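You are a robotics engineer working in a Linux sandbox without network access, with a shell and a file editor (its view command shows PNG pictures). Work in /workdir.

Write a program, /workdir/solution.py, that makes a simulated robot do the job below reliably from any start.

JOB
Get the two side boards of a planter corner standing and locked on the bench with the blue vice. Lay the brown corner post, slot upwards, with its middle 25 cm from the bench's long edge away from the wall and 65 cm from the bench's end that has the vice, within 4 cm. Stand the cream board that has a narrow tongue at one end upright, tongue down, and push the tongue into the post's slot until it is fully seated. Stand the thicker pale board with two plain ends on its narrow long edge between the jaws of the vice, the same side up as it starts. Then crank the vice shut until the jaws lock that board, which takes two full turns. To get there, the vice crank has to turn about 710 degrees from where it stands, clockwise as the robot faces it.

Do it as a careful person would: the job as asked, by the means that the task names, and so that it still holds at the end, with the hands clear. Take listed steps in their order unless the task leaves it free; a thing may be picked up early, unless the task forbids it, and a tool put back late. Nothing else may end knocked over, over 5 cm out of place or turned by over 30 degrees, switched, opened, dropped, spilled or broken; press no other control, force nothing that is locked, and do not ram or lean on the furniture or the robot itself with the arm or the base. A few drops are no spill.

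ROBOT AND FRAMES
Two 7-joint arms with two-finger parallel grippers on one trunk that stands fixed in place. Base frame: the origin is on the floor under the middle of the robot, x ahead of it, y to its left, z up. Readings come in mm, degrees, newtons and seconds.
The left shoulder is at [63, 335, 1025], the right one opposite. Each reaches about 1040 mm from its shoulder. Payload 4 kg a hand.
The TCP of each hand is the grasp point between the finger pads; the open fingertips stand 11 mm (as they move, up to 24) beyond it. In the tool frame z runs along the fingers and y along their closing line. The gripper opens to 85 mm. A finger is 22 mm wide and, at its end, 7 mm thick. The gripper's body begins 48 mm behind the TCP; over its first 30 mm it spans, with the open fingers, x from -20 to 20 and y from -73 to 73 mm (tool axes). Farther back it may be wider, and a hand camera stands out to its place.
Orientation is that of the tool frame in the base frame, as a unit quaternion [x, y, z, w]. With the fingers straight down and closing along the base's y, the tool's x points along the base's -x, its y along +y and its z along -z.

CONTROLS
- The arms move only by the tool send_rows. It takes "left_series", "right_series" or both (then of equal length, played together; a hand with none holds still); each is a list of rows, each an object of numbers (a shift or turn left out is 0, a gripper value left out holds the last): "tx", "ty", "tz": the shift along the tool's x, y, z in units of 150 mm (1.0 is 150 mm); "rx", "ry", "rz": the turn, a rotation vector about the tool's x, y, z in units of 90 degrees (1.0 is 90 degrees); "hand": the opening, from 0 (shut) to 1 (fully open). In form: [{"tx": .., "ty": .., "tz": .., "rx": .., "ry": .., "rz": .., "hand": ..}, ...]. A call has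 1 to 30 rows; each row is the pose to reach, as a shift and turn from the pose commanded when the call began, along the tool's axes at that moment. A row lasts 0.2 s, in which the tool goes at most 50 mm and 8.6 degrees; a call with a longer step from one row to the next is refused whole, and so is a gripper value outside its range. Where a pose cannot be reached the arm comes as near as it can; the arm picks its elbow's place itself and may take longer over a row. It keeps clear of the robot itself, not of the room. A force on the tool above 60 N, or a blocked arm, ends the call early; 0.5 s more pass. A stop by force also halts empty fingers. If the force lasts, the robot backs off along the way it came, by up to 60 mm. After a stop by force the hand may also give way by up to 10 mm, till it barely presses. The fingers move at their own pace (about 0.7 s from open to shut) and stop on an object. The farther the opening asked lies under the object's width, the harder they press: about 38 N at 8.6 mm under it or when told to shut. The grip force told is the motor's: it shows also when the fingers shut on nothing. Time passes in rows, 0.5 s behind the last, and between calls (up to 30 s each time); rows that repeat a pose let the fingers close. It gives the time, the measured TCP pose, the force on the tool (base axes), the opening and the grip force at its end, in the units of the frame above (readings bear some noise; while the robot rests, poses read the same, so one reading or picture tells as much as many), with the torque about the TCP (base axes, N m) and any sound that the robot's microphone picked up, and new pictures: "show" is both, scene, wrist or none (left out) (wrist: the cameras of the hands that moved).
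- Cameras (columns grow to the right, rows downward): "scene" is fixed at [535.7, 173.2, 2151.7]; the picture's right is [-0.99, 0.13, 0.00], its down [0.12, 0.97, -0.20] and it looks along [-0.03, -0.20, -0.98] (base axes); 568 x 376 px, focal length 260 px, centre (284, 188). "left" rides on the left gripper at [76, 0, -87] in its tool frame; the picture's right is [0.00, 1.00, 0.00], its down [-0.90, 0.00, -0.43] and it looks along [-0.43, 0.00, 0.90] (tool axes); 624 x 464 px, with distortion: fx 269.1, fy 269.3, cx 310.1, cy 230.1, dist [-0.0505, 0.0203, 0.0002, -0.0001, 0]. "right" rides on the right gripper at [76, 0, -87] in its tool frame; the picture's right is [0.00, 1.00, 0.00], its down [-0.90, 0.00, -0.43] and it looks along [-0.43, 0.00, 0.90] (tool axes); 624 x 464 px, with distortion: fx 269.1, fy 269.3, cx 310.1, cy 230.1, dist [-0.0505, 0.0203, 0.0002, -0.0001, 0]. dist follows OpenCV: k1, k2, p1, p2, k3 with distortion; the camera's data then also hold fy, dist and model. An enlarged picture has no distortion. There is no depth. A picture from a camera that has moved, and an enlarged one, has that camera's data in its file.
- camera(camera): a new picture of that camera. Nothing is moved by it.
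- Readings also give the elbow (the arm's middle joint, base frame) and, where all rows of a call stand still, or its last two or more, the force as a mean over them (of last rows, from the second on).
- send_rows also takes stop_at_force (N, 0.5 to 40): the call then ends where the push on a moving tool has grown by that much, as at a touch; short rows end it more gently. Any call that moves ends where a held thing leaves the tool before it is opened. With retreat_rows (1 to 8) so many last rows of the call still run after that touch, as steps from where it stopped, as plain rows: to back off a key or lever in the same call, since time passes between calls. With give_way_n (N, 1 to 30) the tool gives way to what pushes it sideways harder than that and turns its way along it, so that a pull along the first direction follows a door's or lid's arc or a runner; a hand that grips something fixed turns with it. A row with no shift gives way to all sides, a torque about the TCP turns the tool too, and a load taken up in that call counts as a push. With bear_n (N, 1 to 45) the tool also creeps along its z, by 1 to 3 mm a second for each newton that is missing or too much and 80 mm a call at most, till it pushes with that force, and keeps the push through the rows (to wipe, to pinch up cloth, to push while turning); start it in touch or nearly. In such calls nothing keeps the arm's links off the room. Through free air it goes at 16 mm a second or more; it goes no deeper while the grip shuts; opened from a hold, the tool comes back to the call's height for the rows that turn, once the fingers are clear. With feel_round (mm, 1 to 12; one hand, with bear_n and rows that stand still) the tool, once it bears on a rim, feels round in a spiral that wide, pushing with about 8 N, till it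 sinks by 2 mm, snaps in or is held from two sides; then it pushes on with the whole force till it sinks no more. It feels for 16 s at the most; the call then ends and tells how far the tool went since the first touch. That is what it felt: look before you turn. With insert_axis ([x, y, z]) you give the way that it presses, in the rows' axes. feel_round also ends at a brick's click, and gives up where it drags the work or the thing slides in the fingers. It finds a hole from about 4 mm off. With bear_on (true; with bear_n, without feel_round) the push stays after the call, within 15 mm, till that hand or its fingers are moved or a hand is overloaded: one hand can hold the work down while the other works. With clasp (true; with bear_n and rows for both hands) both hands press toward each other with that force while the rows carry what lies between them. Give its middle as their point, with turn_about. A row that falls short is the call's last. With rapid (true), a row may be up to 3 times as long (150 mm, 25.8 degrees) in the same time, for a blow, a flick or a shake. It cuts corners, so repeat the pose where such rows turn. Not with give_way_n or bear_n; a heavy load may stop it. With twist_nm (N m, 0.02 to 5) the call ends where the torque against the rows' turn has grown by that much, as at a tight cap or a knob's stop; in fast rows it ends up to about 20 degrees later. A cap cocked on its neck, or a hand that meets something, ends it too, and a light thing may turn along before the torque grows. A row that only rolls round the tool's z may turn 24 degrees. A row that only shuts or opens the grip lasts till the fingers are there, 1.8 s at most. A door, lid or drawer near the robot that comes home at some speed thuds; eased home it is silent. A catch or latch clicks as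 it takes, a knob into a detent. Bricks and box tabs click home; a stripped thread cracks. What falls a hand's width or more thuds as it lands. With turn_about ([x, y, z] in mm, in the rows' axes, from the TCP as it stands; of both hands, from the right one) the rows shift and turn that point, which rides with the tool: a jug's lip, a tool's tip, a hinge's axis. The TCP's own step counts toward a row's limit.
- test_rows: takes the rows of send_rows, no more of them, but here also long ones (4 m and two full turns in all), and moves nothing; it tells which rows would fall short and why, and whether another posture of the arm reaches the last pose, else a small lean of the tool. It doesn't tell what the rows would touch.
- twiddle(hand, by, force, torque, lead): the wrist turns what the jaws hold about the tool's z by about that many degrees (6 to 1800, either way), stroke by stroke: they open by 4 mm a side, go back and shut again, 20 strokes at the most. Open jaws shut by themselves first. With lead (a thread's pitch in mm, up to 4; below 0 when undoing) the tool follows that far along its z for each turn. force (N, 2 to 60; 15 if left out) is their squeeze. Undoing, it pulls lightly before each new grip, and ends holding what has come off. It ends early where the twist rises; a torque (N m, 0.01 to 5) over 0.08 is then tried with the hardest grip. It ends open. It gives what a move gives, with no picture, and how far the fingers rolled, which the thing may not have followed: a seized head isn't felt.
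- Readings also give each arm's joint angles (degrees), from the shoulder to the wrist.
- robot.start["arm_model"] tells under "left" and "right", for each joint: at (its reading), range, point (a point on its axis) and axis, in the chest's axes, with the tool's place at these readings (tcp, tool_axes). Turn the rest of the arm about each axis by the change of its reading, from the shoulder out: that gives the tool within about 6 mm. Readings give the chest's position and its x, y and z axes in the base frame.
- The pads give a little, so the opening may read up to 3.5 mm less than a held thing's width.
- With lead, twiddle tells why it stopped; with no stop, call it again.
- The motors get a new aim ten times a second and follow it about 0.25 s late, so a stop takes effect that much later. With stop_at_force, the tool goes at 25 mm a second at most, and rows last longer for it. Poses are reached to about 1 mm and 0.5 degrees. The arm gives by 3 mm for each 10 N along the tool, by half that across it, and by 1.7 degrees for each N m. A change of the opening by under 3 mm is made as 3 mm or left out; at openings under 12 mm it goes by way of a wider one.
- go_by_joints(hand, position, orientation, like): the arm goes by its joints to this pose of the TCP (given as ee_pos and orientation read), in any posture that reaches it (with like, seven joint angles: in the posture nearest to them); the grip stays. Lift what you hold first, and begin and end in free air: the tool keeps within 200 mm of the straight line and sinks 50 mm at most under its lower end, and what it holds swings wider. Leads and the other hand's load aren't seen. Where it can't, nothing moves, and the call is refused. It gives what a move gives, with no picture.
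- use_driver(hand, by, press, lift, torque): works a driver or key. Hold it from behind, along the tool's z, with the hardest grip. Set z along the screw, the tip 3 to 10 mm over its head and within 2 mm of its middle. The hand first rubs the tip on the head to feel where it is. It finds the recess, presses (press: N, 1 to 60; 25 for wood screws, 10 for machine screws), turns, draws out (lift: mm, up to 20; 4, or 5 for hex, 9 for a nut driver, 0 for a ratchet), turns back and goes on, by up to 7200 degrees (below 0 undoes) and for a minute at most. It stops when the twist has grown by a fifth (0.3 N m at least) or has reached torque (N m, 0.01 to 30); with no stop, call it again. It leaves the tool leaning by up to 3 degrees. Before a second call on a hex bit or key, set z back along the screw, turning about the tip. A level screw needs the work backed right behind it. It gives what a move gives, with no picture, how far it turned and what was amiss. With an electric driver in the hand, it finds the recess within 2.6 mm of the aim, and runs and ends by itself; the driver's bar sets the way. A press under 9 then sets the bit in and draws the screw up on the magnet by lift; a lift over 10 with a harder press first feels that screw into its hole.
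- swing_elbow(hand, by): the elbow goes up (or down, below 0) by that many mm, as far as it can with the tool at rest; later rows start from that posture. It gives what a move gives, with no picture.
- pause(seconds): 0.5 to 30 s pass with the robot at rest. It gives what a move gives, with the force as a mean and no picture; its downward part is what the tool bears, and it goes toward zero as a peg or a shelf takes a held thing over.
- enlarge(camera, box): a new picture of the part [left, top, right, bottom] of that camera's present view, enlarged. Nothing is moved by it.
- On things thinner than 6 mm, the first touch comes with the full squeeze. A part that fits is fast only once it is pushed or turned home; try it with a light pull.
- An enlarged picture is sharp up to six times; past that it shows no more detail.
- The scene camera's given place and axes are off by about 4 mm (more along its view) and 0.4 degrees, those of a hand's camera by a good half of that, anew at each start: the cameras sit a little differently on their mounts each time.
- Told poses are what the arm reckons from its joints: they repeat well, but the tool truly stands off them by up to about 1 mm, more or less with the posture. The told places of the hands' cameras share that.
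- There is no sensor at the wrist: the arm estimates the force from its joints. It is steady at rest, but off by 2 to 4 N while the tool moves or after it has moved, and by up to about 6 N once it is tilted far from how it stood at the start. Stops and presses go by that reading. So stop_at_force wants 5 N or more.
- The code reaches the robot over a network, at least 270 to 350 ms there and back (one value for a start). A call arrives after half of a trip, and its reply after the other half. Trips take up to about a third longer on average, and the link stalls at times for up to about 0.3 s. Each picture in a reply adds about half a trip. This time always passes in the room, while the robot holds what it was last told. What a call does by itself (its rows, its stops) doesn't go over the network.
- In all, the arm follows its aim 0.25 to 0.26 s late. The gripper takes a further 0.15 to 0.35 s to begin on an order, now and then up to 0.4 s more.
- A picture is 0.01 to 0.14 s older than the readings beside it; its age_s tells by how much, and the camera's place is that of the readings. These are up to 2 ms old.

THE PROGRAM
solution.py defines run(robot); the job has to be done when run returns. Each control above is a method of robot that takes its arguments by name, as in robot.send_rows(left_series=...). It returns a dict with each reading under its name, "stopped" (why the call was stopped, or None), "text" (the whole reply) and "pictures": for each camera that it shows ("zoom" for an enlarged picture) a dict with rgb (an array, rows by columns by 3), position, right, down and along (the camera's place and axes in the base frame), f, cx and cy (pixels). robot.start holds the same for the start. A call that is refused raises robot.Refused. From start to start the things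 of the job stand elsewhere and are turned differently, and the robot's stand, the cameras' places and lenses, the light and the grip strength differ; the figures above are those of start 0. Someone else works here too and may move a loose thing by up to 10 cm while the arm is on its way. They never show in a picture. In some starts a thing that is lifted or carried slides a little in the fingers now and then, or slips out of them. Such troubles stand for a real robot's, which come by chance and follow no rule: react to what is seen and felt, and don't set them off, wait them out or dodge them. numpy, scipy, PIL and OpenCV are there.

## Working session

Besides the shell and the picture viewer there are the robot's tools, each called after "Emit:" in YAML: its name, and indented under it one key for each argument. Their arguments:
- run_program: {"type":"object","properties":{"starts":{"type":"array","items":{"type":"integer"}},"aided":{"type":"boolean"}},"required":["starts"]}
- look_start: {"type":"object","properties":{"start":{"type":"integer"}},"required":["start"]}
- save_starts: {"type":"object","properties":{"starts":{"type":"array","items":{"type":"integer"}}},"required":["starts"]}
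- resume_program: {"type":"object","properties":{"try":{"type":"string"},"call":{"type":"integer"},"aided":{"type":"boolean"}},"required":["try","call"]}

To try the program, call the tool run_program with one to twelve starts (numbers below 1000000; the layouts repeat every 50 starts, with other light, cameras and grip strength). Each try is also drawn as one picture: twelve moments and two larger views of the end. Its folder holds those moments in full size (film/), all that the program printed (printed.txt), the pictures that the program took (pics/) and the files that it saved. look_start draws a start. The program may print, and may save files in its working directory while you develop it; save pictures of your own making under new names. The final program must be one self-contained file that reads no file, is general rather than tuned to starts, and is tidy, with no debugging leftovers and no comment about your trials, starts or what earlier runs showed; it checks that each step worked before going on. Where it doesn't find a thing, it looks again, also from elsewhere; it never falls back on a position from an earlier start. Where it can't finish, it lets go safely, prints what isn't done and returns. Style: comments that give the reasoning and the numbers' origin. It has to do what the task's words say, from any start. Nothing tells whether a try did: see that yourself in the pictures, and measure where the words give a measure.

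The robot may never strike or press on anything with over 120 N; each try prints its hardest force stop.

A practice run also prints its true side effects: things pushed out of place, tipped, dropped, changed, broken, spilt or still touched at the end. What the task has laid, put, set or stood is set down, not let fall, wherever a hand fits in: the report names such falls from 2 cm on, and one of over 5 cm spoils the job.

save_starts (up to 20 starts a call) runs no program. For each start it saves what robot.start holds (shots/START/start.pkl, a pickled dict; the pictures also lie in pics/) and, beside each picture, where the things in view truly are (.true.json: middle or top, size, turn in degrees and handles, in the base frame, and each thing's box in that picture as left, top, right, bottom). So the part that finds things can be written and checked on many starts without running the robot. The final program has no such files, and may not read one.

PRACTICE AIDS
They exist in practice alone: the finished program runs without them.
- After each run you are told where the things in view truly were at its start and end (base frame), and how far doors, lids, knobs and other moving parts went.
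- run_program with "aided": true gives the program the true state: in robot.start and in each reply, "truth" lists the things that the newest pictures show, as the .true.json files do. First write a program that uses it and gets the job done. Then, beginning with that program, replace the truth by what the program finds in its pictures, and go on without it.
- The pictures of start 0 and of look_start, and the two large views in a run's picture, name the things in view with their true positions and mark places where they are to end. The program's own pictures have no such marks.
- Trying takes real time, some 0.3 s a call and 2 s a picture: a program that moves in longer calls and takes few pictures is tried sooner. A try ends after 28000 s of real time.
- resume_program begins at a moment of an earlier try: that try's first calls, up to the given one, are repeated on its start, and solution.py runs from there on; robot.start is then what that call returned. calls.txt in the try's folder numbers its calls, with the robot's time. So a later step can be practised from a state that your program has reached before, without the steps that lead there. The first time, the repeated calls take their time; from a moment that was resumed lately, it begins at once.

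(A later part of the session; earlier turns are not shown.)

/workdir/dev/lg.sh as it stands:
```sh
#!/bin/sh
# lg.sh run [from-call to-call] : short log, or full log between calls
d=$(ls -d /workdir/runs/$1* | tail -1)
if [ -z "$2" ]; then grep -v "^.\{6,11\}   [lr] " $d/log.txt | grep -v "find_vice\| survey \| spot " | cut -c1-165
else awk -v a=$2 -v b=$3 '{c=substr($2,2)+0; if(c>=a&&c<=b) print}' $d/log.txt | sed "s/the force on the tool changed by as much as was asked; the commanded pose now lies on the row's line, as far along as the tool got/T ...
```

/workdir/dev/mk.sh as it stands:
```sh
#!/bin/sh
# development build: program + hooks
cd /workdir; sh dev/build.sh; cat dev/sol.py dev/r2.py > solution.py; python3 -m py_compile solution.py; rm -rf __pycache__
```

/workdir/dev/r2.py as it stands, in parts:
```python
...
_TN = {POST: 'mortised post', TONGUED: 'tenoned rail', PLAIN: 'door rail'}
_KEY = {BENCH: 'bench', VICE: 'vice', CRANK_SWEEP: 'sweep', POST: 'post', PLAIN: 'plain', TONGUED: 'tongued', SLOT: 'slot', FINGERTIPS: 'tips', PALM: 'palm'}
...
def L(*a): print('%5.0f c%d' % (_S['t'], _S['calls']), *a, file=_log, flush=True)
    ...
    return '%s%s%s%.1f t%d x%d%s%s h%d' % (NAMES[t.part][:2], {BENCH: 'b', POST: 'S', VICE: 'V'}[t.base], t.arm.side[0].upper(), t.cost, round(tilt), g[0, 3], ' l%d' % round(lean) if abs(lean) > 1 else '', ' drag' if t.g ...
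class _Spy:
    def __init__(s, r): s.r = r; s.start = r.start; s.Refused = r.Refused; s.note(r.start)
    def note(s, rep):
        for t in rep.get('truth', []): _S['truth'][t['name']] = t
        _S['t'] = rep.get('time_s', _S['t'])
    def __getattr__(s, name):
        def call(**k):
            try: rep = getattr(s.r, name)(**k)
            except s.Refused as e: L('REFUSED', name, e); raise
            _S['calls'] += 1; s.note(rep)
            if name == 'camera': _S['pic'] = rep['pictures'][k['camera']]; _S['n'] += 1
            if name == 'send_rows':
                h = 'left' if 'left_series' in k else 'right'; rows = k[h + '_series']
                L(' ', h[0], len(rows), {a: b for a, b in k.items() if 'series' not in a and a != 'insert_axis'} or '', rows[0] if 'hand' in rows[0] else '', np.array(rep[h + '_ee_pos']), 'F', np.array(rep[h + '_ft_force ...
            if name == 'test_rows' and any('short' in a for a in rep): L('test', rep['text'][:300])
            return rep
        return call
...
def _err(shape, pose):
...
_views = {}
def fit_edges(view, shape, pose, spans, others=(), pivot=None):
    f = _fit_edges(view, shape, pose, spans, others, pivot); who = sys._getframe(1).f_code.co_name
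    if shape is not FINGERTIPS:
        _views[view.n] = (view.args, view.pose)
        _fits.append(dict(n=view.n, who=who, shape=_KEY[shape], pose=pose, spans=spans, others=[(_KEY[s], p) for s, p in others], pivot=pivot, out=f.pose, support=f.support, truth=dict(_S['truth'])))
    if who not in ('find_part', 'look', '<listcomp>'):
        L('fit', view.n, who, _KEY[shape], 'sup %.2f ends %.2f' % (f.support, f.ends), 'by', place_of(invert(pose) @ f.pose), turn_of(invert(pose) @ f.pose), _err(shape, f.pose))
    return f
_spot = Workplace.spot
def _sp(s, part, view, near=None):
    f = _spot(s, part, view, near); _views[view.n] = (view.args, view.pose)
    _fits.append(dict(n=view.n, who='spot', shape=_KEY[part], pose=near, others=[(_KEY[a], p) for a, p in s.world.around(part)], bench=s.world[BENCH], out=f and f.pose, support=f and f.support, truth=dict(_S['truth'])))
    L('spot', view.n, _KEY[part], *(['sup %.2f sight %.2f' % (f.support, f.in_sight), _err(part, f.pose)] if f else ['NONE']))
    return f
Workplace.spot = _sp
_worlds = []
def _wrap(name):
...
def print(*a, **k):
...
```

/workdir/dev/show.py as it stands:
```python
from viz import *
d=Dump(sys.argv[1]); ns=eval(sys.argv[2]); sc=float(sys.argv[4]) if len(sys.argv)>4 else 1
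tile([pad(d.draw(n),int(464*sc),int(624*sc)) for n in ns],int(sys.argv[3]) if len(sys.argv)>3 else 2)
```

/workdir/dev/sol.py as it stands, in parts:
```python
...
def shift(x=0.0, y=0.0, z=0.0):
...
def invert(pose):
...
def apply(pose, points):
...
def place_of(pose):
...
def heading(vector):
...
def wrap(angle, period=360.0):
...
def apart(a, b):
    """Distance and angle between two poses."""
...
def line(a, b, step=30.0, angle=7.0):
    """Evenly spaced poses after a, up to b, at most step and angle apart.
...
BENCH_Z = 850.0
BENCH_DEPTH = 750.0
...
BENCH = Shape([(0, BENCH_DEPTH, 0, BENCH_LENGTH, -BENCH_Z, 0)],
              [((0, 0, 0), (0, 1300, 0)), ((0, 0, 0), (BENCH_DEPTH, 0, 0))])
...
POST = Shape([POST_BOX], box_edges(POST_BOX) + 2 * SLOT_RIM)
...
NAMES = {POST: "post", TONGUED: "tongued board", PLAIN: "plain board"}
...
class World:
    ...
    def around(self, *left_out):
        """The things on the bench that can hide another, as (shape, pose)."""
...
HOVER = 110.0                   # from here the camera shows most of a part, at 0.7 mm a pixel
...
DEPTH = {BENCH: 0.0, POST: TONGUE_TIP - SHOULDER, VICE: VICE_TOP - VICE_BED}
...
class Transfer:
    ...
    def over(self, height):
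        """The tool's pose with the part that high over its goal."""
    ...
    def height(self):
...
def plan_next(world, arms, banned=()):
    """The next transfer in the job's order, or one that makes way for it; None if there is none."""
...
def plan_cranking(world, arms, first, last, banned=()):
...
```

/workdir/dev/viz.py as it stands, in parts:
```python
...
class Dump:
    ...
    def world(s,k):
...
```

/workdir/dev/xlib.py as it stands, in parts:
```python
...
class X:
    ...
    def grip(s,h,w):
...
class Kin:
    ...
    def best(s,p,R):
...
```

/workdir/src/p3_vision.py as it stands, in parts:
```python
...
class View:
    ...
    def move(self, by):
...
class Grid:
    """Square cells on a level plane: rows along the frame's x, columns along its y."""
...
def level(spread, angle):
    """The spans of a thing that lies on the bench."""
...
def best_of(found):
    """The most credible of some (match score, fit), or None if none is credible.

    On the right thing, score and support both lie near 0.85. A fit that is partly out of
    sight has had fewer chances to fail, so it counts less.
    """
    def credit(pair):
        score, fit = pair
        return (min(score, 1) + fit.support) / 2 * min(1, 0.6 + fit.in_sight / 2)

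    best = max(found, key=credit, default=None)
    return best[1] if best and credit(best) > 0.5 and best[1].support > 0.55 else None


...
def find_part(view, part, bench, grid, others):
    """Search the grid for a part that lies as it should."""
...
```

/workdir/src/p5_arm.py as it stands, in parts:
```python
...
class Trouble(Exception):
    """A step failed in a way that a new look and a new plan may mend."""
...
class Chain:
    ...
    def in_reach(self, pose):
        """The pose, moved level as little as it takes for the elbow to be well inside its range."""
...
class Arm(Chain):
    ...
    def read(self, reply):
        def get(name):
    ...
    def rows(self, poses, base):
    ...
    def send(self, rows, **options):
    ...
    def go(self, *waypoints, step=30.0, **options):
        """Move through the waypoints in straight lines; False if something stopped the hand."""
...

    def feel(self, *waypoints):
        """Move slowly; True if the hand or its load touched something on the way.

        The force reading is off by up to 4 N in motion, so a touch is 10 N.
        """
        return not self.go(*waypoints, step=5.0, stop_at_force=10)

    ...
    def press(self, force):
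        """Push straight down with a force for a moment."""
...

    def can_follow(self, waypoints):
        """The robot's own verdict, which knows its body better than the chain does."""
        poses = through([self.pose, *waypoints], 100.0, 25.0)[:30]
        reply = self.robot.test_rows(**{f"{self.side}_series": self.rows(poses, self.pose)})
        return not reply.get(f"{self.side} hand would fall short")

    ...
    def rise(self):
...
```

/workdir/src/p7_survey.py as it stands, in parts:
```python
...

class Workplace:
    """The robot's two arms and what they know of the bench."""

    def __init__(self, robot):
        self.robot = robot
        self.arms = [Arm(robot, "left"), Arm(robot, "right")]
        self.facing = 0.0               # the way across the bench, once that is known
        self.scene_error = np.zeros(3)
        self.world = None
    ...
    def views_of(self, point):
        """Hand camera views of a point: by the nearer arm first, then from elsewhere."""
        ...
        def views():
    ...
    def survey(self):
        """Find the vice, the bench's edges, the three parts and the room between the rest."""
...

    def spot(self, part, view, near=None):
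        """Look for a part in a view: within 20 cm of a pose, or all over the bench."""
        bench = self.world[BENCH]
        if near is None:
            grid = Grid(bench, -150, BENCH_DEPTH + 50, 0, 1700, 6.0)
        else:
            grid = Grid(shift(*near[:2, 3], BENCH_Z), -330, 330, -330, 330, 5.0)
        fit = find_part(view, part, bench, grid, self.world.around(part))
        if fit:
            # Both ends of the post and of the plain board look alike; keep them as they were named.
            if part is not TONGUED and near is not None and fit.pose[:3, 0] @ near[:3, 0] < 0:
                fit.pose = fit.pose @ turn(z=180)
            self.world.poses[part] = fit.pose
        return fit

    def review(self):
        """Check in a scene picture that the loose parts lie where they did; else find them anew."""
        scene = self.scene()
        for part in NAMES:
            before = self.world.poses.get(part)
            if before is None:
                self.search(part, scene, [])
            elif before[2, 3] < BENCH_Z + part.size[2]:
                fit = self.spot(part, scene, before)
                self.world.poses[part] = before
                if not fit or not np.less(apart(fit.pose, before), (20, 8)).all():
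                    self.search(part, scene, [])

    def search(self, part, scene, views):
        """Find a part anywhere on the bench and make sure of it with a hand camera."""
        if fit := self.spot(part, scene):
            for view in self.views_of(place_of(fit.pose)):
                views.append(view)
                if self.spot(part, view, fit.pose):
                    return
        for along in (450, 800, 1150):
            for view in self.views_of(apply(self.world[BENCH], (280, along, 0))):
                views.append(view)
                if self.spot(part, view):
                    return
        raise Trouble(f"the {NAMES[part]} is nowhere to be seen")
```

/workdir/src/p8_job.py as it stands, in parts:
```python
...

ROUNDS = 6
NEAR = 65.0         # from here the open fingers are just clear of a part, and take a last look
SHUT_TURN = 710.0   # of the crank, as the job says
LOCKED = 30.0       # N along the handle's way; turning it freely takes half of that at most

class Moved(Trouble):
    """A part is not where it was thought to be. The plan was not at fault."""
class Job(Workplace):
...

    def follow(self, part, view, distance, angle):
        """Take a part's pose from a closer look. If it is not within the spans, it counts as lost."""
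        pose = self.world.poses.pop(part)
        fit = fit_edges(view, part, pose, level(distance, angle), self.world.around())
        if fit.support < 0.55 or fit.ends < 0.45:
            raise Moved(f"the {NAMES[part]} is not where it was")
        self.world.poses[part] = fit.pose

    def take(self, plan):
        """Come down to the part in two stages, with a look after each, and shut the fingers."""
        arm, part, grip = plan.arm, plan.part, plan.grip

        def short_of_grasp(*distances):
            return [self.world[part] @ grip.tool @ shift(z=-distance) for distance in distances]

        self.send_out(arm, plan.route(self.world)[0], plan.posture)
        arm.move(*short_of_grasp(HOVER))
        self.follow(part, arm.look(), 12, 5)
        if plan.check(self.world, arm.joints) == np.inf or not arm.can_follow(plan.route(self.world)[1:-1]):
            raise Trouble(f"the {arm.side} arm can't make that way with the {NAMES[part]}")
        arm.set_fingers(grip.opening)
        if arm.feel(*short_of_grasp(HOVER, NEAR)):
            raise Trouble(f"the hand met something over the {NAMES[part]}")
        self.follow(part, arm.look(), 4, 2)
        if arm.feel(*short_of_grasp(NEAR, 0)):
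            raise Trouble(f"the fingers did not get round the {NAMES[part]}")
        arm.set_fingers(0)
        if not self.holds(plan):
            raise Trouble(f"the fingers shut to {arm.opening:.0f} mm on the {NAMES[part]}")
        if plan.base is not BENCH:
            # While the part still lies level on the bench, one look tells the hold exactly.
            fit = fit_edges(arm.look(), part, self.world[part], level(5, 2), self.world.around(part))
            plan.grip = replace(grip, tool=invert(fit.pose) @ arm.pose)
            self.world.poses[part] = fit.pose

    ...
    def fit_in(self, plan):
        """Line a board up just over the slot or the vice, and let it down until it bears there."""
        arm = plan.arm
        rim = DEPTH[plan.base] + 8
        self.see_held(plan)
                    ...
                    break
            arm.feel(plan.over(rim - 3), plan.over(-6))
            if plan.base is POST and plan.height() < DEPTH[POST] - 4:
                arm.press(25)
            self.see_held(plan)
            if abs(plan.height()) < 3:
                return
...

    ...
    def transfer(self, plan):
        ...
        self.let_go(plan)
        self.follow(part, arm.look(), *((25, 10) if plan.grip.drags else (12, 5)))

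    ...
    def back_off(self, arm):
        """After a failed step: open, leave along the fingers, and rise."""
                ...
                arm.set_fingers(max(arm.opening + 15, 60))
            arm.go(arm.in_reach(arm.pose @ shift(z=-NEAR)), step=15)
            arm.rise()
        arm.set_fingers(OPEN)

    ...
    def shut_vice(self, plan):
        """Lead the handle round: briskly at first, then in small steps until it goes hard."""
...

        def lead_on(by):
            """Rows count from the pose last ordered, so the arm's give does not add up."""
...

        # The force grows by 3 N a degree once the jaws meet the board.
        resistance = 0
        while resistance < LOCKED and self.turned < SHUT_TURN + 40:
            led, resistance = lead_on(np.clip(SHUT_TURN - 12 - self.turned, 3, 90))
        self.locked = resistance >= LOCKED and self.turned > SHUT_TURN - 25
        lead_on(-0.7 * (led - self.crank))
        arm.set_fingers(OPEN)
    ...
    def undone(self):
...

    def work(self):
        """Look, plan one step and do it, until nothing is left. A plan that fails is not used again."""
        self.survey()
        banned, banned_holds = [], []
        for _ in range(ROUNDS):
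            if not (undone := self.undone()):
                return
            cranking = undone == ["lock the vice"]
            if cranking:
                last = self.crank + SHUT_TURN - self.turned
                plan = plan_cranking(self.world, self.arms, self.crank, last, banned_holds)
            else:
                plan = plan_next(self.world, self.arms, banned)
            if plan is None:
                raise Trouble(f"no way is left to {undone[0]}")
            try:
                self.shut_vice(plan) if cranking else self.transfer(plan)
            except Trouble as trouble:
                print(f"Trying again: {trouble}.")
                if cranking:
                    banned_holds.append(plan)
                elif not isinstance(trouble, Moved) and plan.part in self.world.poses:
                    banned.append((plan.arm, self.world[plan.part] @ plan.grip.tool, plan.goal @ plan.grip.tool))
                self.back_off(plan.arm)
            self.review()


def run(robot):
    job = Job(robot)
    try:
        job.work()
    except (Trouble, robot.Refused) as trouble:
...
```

View /workdir/runs/015_start0/film.png

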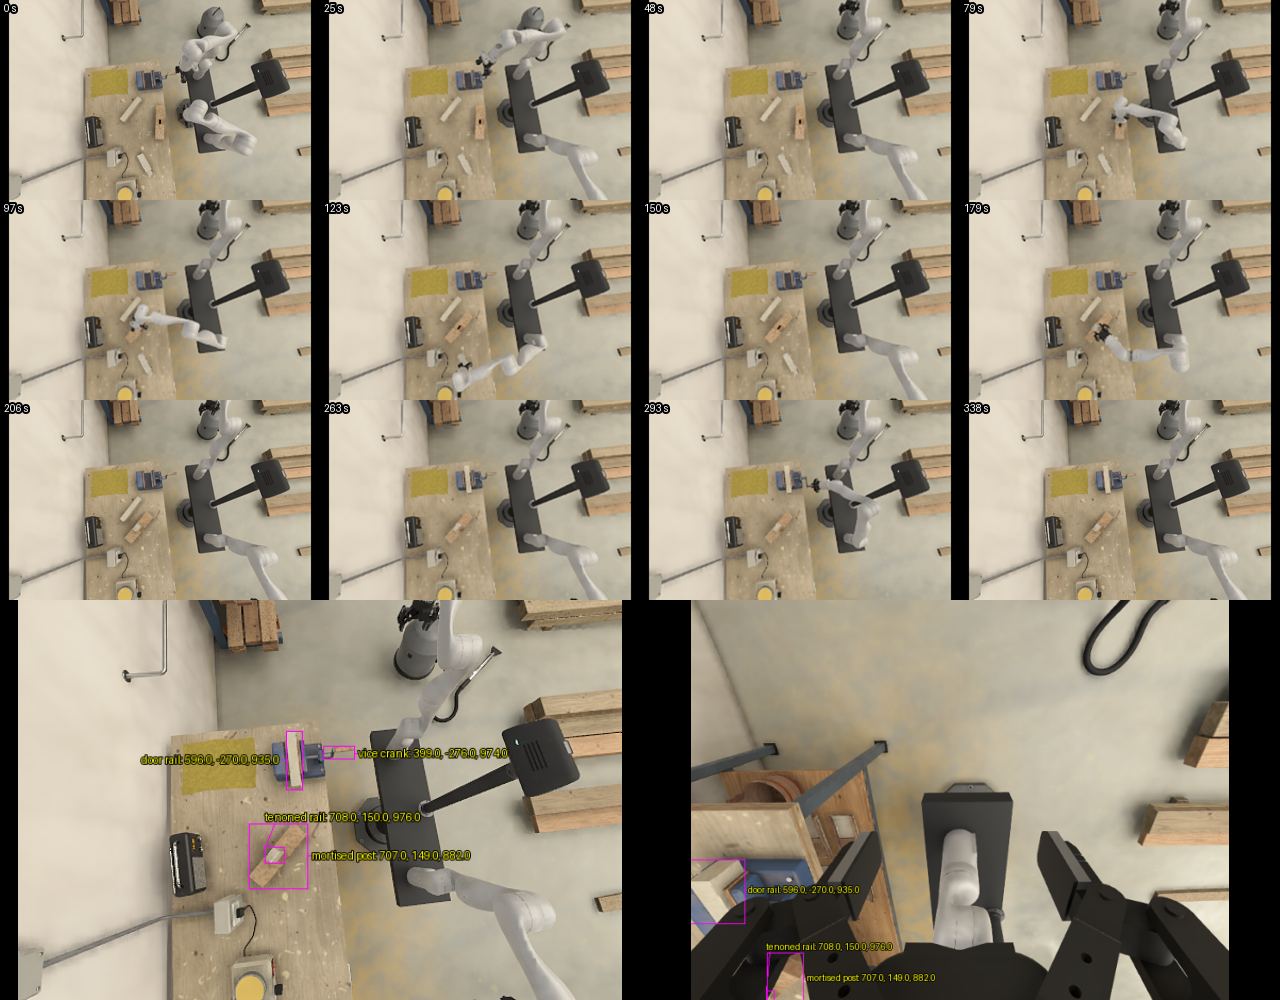

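```bash
cd /workdir; sh dev/lg.sh 015_start1 15 101 | grep -v " spot " | sed -n '1,14p;28,200p'
```

```text
   50 c16 PLAN plbL3.0 t15 x-103 drag h0 2s
   62 c19   l 8   [ 571.   738.4 1015.9] F [ 0.  -2.  -0.3] w 85.2 0.1 
   62 c20 fit 6 follow plain sup 0.78 ends 0.69 by [-0.7  0.1  0. ] [0.  0.  0.1] err [-0.7 -0.   0. ] yaw 0.0 tilt 0/0.0
   65 c22   l 1  {'hand': 0.7411764705882353} [ 570.9  738.7 1016.3] F [-0.2 -1.6  0. ] w 63.1 0.1 
   68 c23   l 10 feel  [567.1 749.5 972.6] F [ 1.4 -2.   2.1] w 63.1 0.0 
   68 c24 fit 7 follow plain sup 0.80 ends 0.66 by [1.4 0.  0. ] [0. 0. 0.] err [-1.4  1.2  0. ] yaw 0.1 tilt 0/0.0
   72 c25   l 14 feel  [559.7 765.7 910. ] F [ 0.2 -1.2  1.6] w 63.1 0.1 
   74 c26   l 1  {'hand': 0.0} [559.6 765.7 909.9] F [ 0.8 -1.4  1. ] w 44.9 40.6 
   78 c27   l 10   [568.7 620.9 909.9] F [ 1.1 -2.5 -0.7] w 44.9 40.3 
   80 c28   l 1  {'hand': 0.7411764705882353} [569.5 619.9 910.5] F [-0.6 -1.6  1. ] w 63.6 0.1 
   83 c29   l 8   [ 572.   591.8 1016.6] F [ 0.  -2.6 -0.4] w 63.1 0.1 
   84 c30   l 1  {'hand': 1.0} [ 572.1  591.9 1016.9] F [-0.1 -2.7  0. ] w 85.2 0.1 
   84 c31 fit 8 follow plain sup 0.77 ends 0.70 by [-0.1  1.2  0. ] [ 0.   0.  -0.4] err [-0.1  0.4  0. ] yaw -0.5 tilt 0/0.0
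   87 c32   l 7   [ 571.8  592.2 1219.7] F [ 0.  -1.1 -0.3] w 85.2 0.0 
  136 c51   l 8   [ 356.1  641.3 1004.8] F [ 0.9 -1.  -0.4] w 85.2 0.0 
  137 c52   l 1  {'hand': 1.0} [ 356.2  641.2 1004.1] F [ 0.9 -1.1 -0.5] w 85.2 0.0 
  137 c53 fit 12 follow post sup 0.93 ends 0.97 by [-0.2 -0.5  0. ] [ 0.   0.  -0.3] err [-0.8 -0.1  0.5] yaw -0.4 tilt 0/0.0
  140 c54   l 8   [ 356.1  641.7 1219.7] F [ 0.  -1.1 -1. ] w 85.2 0.0 
  150 c57 PLAN toSL1.3 t35 x-15 h95 1s
  164 c60   l 9   [ 51.8 660.9 968.8] F [ 0.4 -3.6  1.1] w 85.2 0.2 
  164 c61 fit 14 follow tongued sup 0.81 ends 0.89 by [0.1 2.1 0. ] [0.  0.  0.5] err [0.1 0.4 0. ] yaw 0.3 tilt 0/0.0
  167 c63   l 1  {'hand': 0.8705882352941177} [ 51.9 661.  968.8] F [ 0.7 -2.7 -0.5] w 74.4 0.1 
  170 c64   l 11 feel  [ 69.  640.1 931.3] F [ 0.6 -1.5  0.7] w 74.4 0.1 
  170 c65 fit 15 follow tongued sup 0.76 ends 0.69 by [ 0.2 -0.1  0. ] [0. 0. 0.] err [0.1 0.2 0. ] yaw 0.3 tilt 0/0.0
  174 c66   l 14 feel  [ 92.2 609.9 878.5] F [ 0.7 -0.6  0.7] w 74.4 0.0 
  177 c67   l 1  {'hand': 0.0} [ 91.8 610.2 879. ] F [ 1.  -1.2  0.3] w 55.9 40.0 
  177 c68 fit 16 take tongued sup 0.91 ends 0.86 by [ 0.2 -0.1  0. ] [0. 0. 0.] err [ 0.1 -0.1  0. ] yaw 0.3 tilt 0/0.0
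  179 c69   l 7   [ 91.4 610.1 973.9] F [ 0.9 -2.1 -2. ] w 55.9 40.7 
  183 c70   l 14   [ 360.5  628.  1075.6] F [ 1.4 -1.6 -1. ] w 55.9 40.6 
  183 c71 fit 17 see_held tongued sup 0.77 ends 0.76 by [-0.4 -0.  -0.9] [-0.  -0.4  0. ] err [-0.3  1.1  0.3] yaw 84.5 tilt 90/89.6
  185 c72   l 2   [ 360.1  626.4 1074.2] F [ 1.1 -1.5 -0.1] w 55.9 40.6 
  188 c73   l 8 feel  [ 360.1  627.9 1036.9] F [-0.3 -2.4  0.4] w 55.9 40.4 
  188 c74 fit 18 see_held tongued sup 0.82 ends 0.79 by [-0.  -0.  -0.3] [ 0.  -0.6  0. ] err [-0.3  1.4  0.5] yaw -40.5 tilt 90/89.2
  188 c74 fit 18 see_base slot sup 0.97 ends 0.89 by [-0.3 -1.3  0. ] [ 0.   0.  -0.2] err [-0.8  1.3  0.5] yaw -0.6 tilt 0/0.0
  191 c75   l 11 feel  [ 361.   627.  1008.5] F [ 1.2 -2.8 -1.7] w 55.9 40.1 stopped in row 9 (left hand): TOUCH
  193 c76   l 5 {'bear_n': 25}  [360.8 627.6 991.6] F [-1.2 -1.9 11. ] w 55.9 40.8 
  193 c77 fit 19 see_held tongued sup 0.90 ends 0.00 by [-0.1  0.   0.5] [ 0.   0.6 -0. ] err [-0.4  1.7  0.9] yaw 2.6 tilt 91/89.3
  196 c78   l 1  {'hand': 0.8705882352941177} [360.8 627.7 991.6] F [-0.5 -1.9  1.2] w 73.9 0.0 
  198 c79   l 8   [ 383.7  539.3 1047.8] F [ 0.9 -0.9  0. ] w 73.9 0.1 
  200 c80   l 1  {'hand': 1.0} [ 383.8  539.2 1047.9] F [ 0.9 -0.9  0.2] w 85.2 0.0 
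  200 c81 fit 20 follow tongued sup 0.69 ends 0.35 by [ 0.   0.1 -0.3] [ 0.1  0.  -0. ] err [-0.8  1.6  0. ] yaw 57.4 tilt 90/90.0
  200 c81 ## Trying again: the tongued board is not where it was.
  202 c82   l 5   [ 397.8  486.4 1084.1] F [-1.  -1.4 -0.1] w 85.2 0.1 
  205 c83   l 9   [ 422.9  499.6 1220.6] F [ 0.4 -1.1 -1.2] w 85.2 0.1 
  206 c84   l 1  {'hand': 1.0} [ 422.7  499.1 1220.2] F [-0.1 -1.8 -1.5] w 85.2 0.1 
  228 c93 PLAN pobL4.2 t0 x0 h30 3s
  244 c96   l 8   [ 355.7  643.  1026.7] F [-6.3 -7.1 42.7] w 85.2 0.1 
  244 c96 ## Trying again: the left arm fell short by 23 mm.
  245 c97   l 5   [ 356.7  643.6 1068.7] F [ 0.5 -0.5 -1.5] w 85.2 0.0 
  245 c97 ## Giving up: the left arm fell short by 23 mm.
  247 c98   l 5   [ 355.9  643.2 1134.2] F [ 0.3 -0.6 -0.5] w 85.2 0.0 
  249 c99   l 4   [ 357.8  643.2 1219.5] F [ 0.  -1.3 -2.8] w 85.2 0.1 
  250 c100   l 1  {'hand': 1.0} [ 357.3  643.2 1219.6] F [ 0.7 -1.8 -1.9] w 85.2 0.1 
  251 c101   r 1  {'hand': 1.0} [  59.9 -670.1 1219.8] F [ 0.2 -0.2 -0.2] w 85.2 0.1 
  251 c101 ## Not done: seat the tongued board, stand the plain board in the vice, lock the vice.
```

```bash
cd /workdir; sh dev/lg.sh 015_start1 84 95 | grep " spot "; cd dev; python3 show.py 015_start1 "[19,20,21,22,23]" 3 0.85; cp ../view/a.png ../view/b.png; python3 show.py 015_start0 "[21,22,23,24,26,28]" 3 0.85
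```

```text
  214 c87 spot 21 post sup 0.80 sight 1.00 err [-3.4  1.1  0.5] yaw -0.2 tilt 0/0.0
  214 c87 spot 21 tongued NONE
  222 c90 spot 22 tongued NONE
  228 c93 spot 23 tongued sup 0.61 sight 0.82 err [ 594.   143.2 -111. ] yaw 87.6 tilt 90/0.0
  228 c93 spot 21 plain sup 0.90 sight 1.00 err [-2.5  1.1  0. ] yaw -0.5 tilt 0/0.0
```

View /workdir/view/b.png

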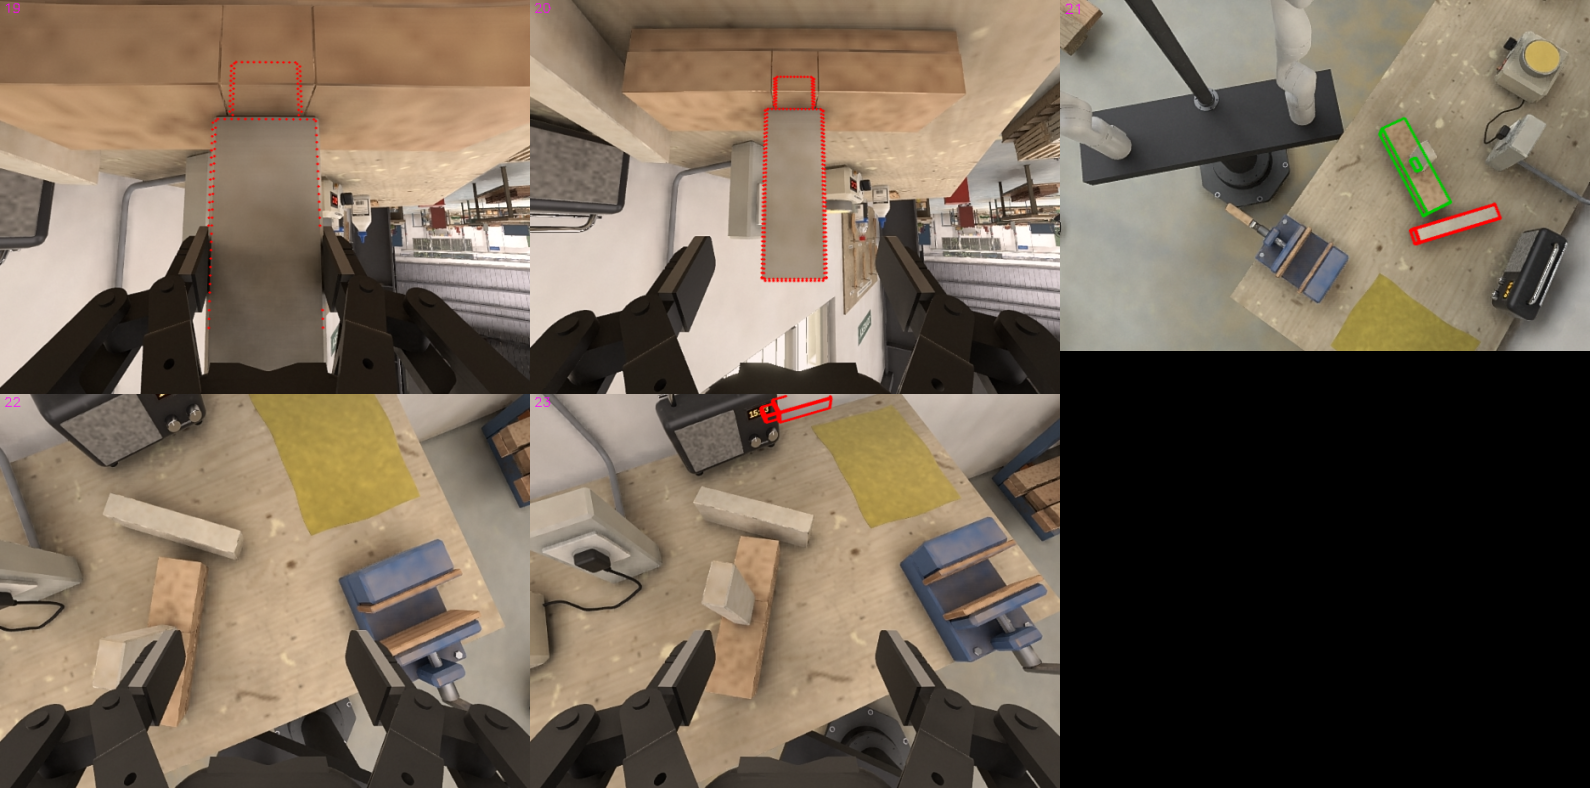

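View /workdir/view/a.png

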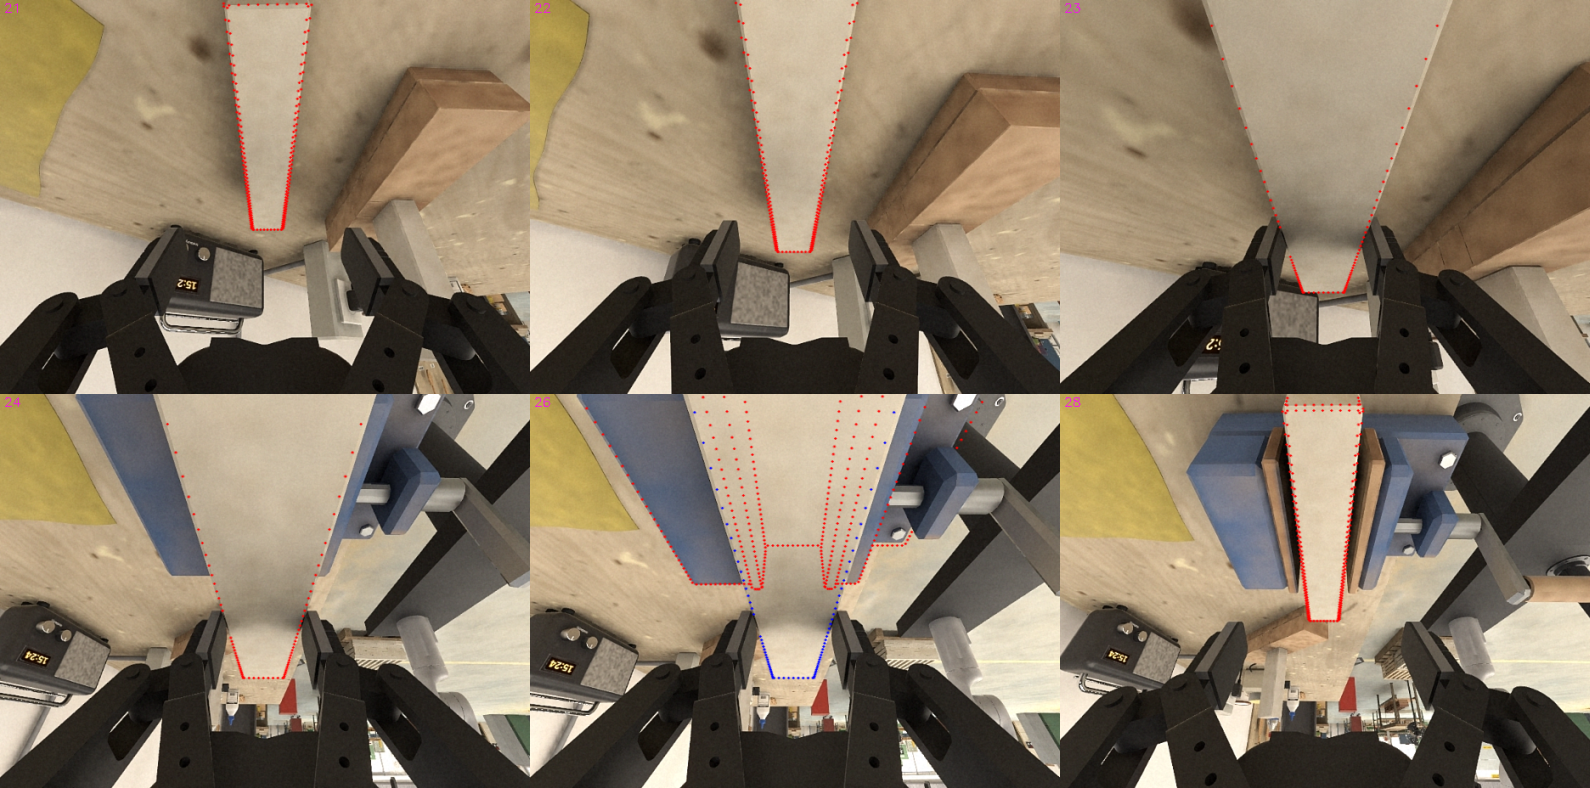

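```bash
cd /workdir; python3 - <<'EOF'
def sub(path, a, b, n=1):
    s=open(path).read(); assert a in s, (path,a); open(path,'w').write(s.replace(a,b,n))
s=open('src/p5_arm.py').read()
i=s.index('    def feel(self'); j=s.index('    def can_follow')
s=s[:i]+'''    def feel(self, *waypoints, force=10, step=5.0):
        """Move slowly; True if the hand or its load touched something on the way.

        The force reading is off by up to 4 N in motion, so a touch is 10 N.
        """
        return not self.go(*waypoints, step=step, stop_at_force=force)

'''+s[j:]
open('src/p5_arm.py','w').write(s)

s=open('src/p7_survey.py').read()
i=s.index('    def spot(')
s=s[:i]+'''    def spot(self, part, view, near=None):
        """Look for a lying part in a view: within 20 cm of a pose, or all over the bench."""
        bench = self.world[BENCH]
        if near is None:
            grid = Grid(bench, -150, BENCH_DEPTH, 0, 1700, 6.0)
        else:
            grid = Grid(shift(*near[:2, 3], BENCH_Z), -330, 330, -330, 330, 5.0)
        fit = find_part(view, part, bench, grid, self.world.around(part))
        return fit.pose if fit else None

    def track(self, part, view, distance=12, angle=5):
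        """Correct a part's pose by a hand camera's view; False if it is not within those spans."""
        pose = self.world[part]
        fit = fit_edges(view, part, pose, level(distance, angle), self.world.around(part))
        # Only a part on the bench can be shifted lengthwise, which its ends alone would show.
        if fit.support < 0.55 or (fit.ends < 0.45 and on_bench(part, pose)):
            return False
        self.world.poses[part] = fit.pose
        return True

    def search(self, part, scene, views):
        """Find a part where it should be, or else anywhere, and make sure of it from close by."""
        def hints():
            yield self.spot(part, scene)
            for along in (450, 800, 1150):
                for view in self.views_of(apply(self.world[BENCH], (280, along, 0))):
                    yield self.spot(part, view)

        last = self.world.poses.get(part)
        if last is not None and not on_bench(part, last):
            if any(self.track(part, view) for view in self.views_of(place_of(last))):
                return
        self.world.poses.pop(part, None)
        for hint in hints():
            for view in () if hint is None else self.views_of(place_of(hint)):
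                views.append(view)
                if (pose := self.spot(part, view, hint)) is not None:
                    self.world.poses[part] = pose
                    return
        raise Trouble(f"the {NAMES[part]} is nowhere to be seen")

    def review(self, doubted):
        """Check in a scene picture that the loose parts lie where they did; else find them anew."""
        scene = self.scene()
        for part in NAMES:
            pose = self.world[part]
            if part not in doubted and on_bench(part, pose):
                seen = self.spot(part, scene, pose)
                if (seen is None or apart(seen, pose)[0] > 20
                        or abs(wrap(heading(seen[:, 0]) - heading(pose[:, 0]), 180)) > 8):
                    doubted = [*doubted, part]
            if part in doubted:
                self.search(part, scene, [])
'''
s=s.replace('''class Workplace:''','''def on_bench(part, pose):
    return pose[2, 3] < BENCH_Z + part.size[2] / 2 + 5


class Workplace:''')
open('src/p7_survey.py','w').write(s)
sub('src/p3_vision.py','best[1].support > 0.55 else None','best[1].support > 0.55 and best[1].ends > 0.4 else None')

s=open('src/p8_job.py').read()
i=s.index('    def follow('); j=s.index('    def take(')
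s=s[:i]+'''    def follow(self, part, view, distance, angle):
        if not self.track(part, view, distance, angle):
            raise Moved(f"the {NAMES[part]} is not where it was")

'''+s[j:]
s=s.replace('''        arm.move(*short_of_grasp(HOVER))
        self.follow''','''        if arm.feel(*short_of_grasp(HOVER)):
            raise Trouble(f"the hand met something on its way to the {NAMES[part]}")
        self.follow''')
s=s.replace('''            arm.feel(plan.over(rim - 3), plan.over(-6))
            if plan.base is POST and plan.height() < DEPTH[POST] - 4:
                arm.press(25)
''','''            arm.feel(plan.over(rim - 3), plan.over(-15))
            if plan.base is POST and plan.height() < DEPTH[POST] - 4:
                # The tongue is in, and rubs. Short rows keep the push from overshooting.
                arm.feel(shift(z=-plan.height() - 15) @ arm.pose, force=25, step=2.0)
''')
s=s.replace("*((25, 10) if plan.grip.drags else (12, 5)))","25, 10)")
s=s.replace("LOCKED = 30.0 ","LOCKED = 27.0 ").replace('ROUNDS = 6','ROUNDS = 10')
s=s.replace('''        resistance = 0
        while resistance < LOCKED and self.turned < SHUT_TURN + 40:
            led, resistance = lead_on(np.clip(SHUT_TURN - 12 - self.turned, 3, 90))
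        self.locked = resistance >= LOCKED and self.turned > SHUT_TURN - 25
''','''        hard = False
        while not hard and self.turned < SHUT_TURN + 40:
            before = self.turned
            led, resistance = lead_on(np.clip(SHUT_TURN - 12 - self.turned, 3, 90))
            hard = resistance > LOCKED or (resistance > 20 and self.turned - before < 0.5)
        self.locked = hard and self.turned > SHUT_TURN - 25
''')
i=s.index('    def work(self)'); j=s.index('def run(robot)')
s=s[:i]+'''    def work(self):
        """Look, plan one step and do it, until nothing is left. A plan that fails is not used again."""
        self.survey()
        banned, banned_holds = [], []
        for _ in range(ROUNDS):
            if not (undone := self.undone()):
                return
            cranking = undone == ["lock the vice"]
            if cranking:
                last = self.crank + SHUT_TURN - self.turned
                plan = plan_cranking(self.world, self.arms, self.crank, last, banned_holds)
            else:
                plan = plan_next(self.world, self.arms, banned)
            if plan is None:
                raise Trouble(f"no way is left to {undone[0]}")
            doubted = []
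            try:
                self.shut_vice(plan) if cranking else self.transfer(plan)
            except Trouble as trouble:
                print(f"Trying again: {trouble}.")
                if cranking:
                    banned_holds.append(plan)
                else:
                    doubted = [plan.part, plan.base]
                    if not isinstance(trouble, Moved):
                        banned.append((plan.arm, self.world[plan.part] @ plan.grip.tool, plan.over(0)))
                self.back_off(plan.arm)
            self.review(doubted)


'''+s[j:]
s=s.replace('''            arm.go(arm.in_reach(arm.pose @ shift(z=-NEAR)), step=15)
            arm.rise()''','''            arm.send(arm.rows(line(arm.pose, arm.in_reach(arm.pose @ shift(z=-NEAR)), 15), arm.pose))
            arm.rise()''')
open('src/p8_job.py','w').write(s)

sub('dev/r2.py','''f = _spot(s, part, view, near); _views[view.n] = (view.args, view.pose)''','''f = _spot(s, part, view, near); _views[view.n] = (view.args, view.pose); _l = _fits[-1] if _fits else None''')
s=open('dev/r2.py').read()
i=s.index('def _sp('); j=s.index('Workplace.spot = _sp')
s=s[:i]+'''def _sp(s, part, view, near=None):
    f = _spot(s, part, view, near); _views[view.n] = (view.args, view.pose)
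    g = [e for e in _fits if f is not None and e['out'] is f]
    _fits.append(dict(n=view.n, who='spot', shape=_KEY[part], pose=near, others=[(_KEY[a], p) for a, p in s.world.around(part)], bench=s.world[BENCH], out=f, truth=dict(_S['truth'])))
    L('spot', view.n, _KEY[part], *(['sup %.2f ends %.2f' % (g[0]['support'], g[0]['ends']), _err(part, f)] if f is not None else ['NONE']))
    return f
'''+s[j:]
s=s.replace("support=f.support, truth","support=f.support, ends=f.ends, truth")
s=s.replace('''rep['stopped'] or '', ''','''_held(rep, h), rep['stopped'] or '', ''')
s=s.replace('class _Spy:','''def _held(rep, h):
    if rep[h + '_gripper_force'] < 10 and not rep['stopped']: return ''
    T = shift(*rep[h + '_ee_pos']); T[:3, :3] = Rotation.from_quat(rep[h + '_orientation']).as_matrix()
    ts = [t for t in rep.get('truth', []) if t['name'] in _TN.values()]
    if not ts: return ''
    t = min(ts, key=lambda t: np.linalg.norm(t['centre'] - place_of(T)))
    return 'HELD %s %s z%d t%s' % (t['name'][:3], apply(invert(T), t['centre']).round().astype(int), t['centre'][2], t.get('tilt'))
class _Spy:''')
open('dev/r2.py','w').write(s)
EOF
sh dev/mk.sh
```

```text
(no output)
```

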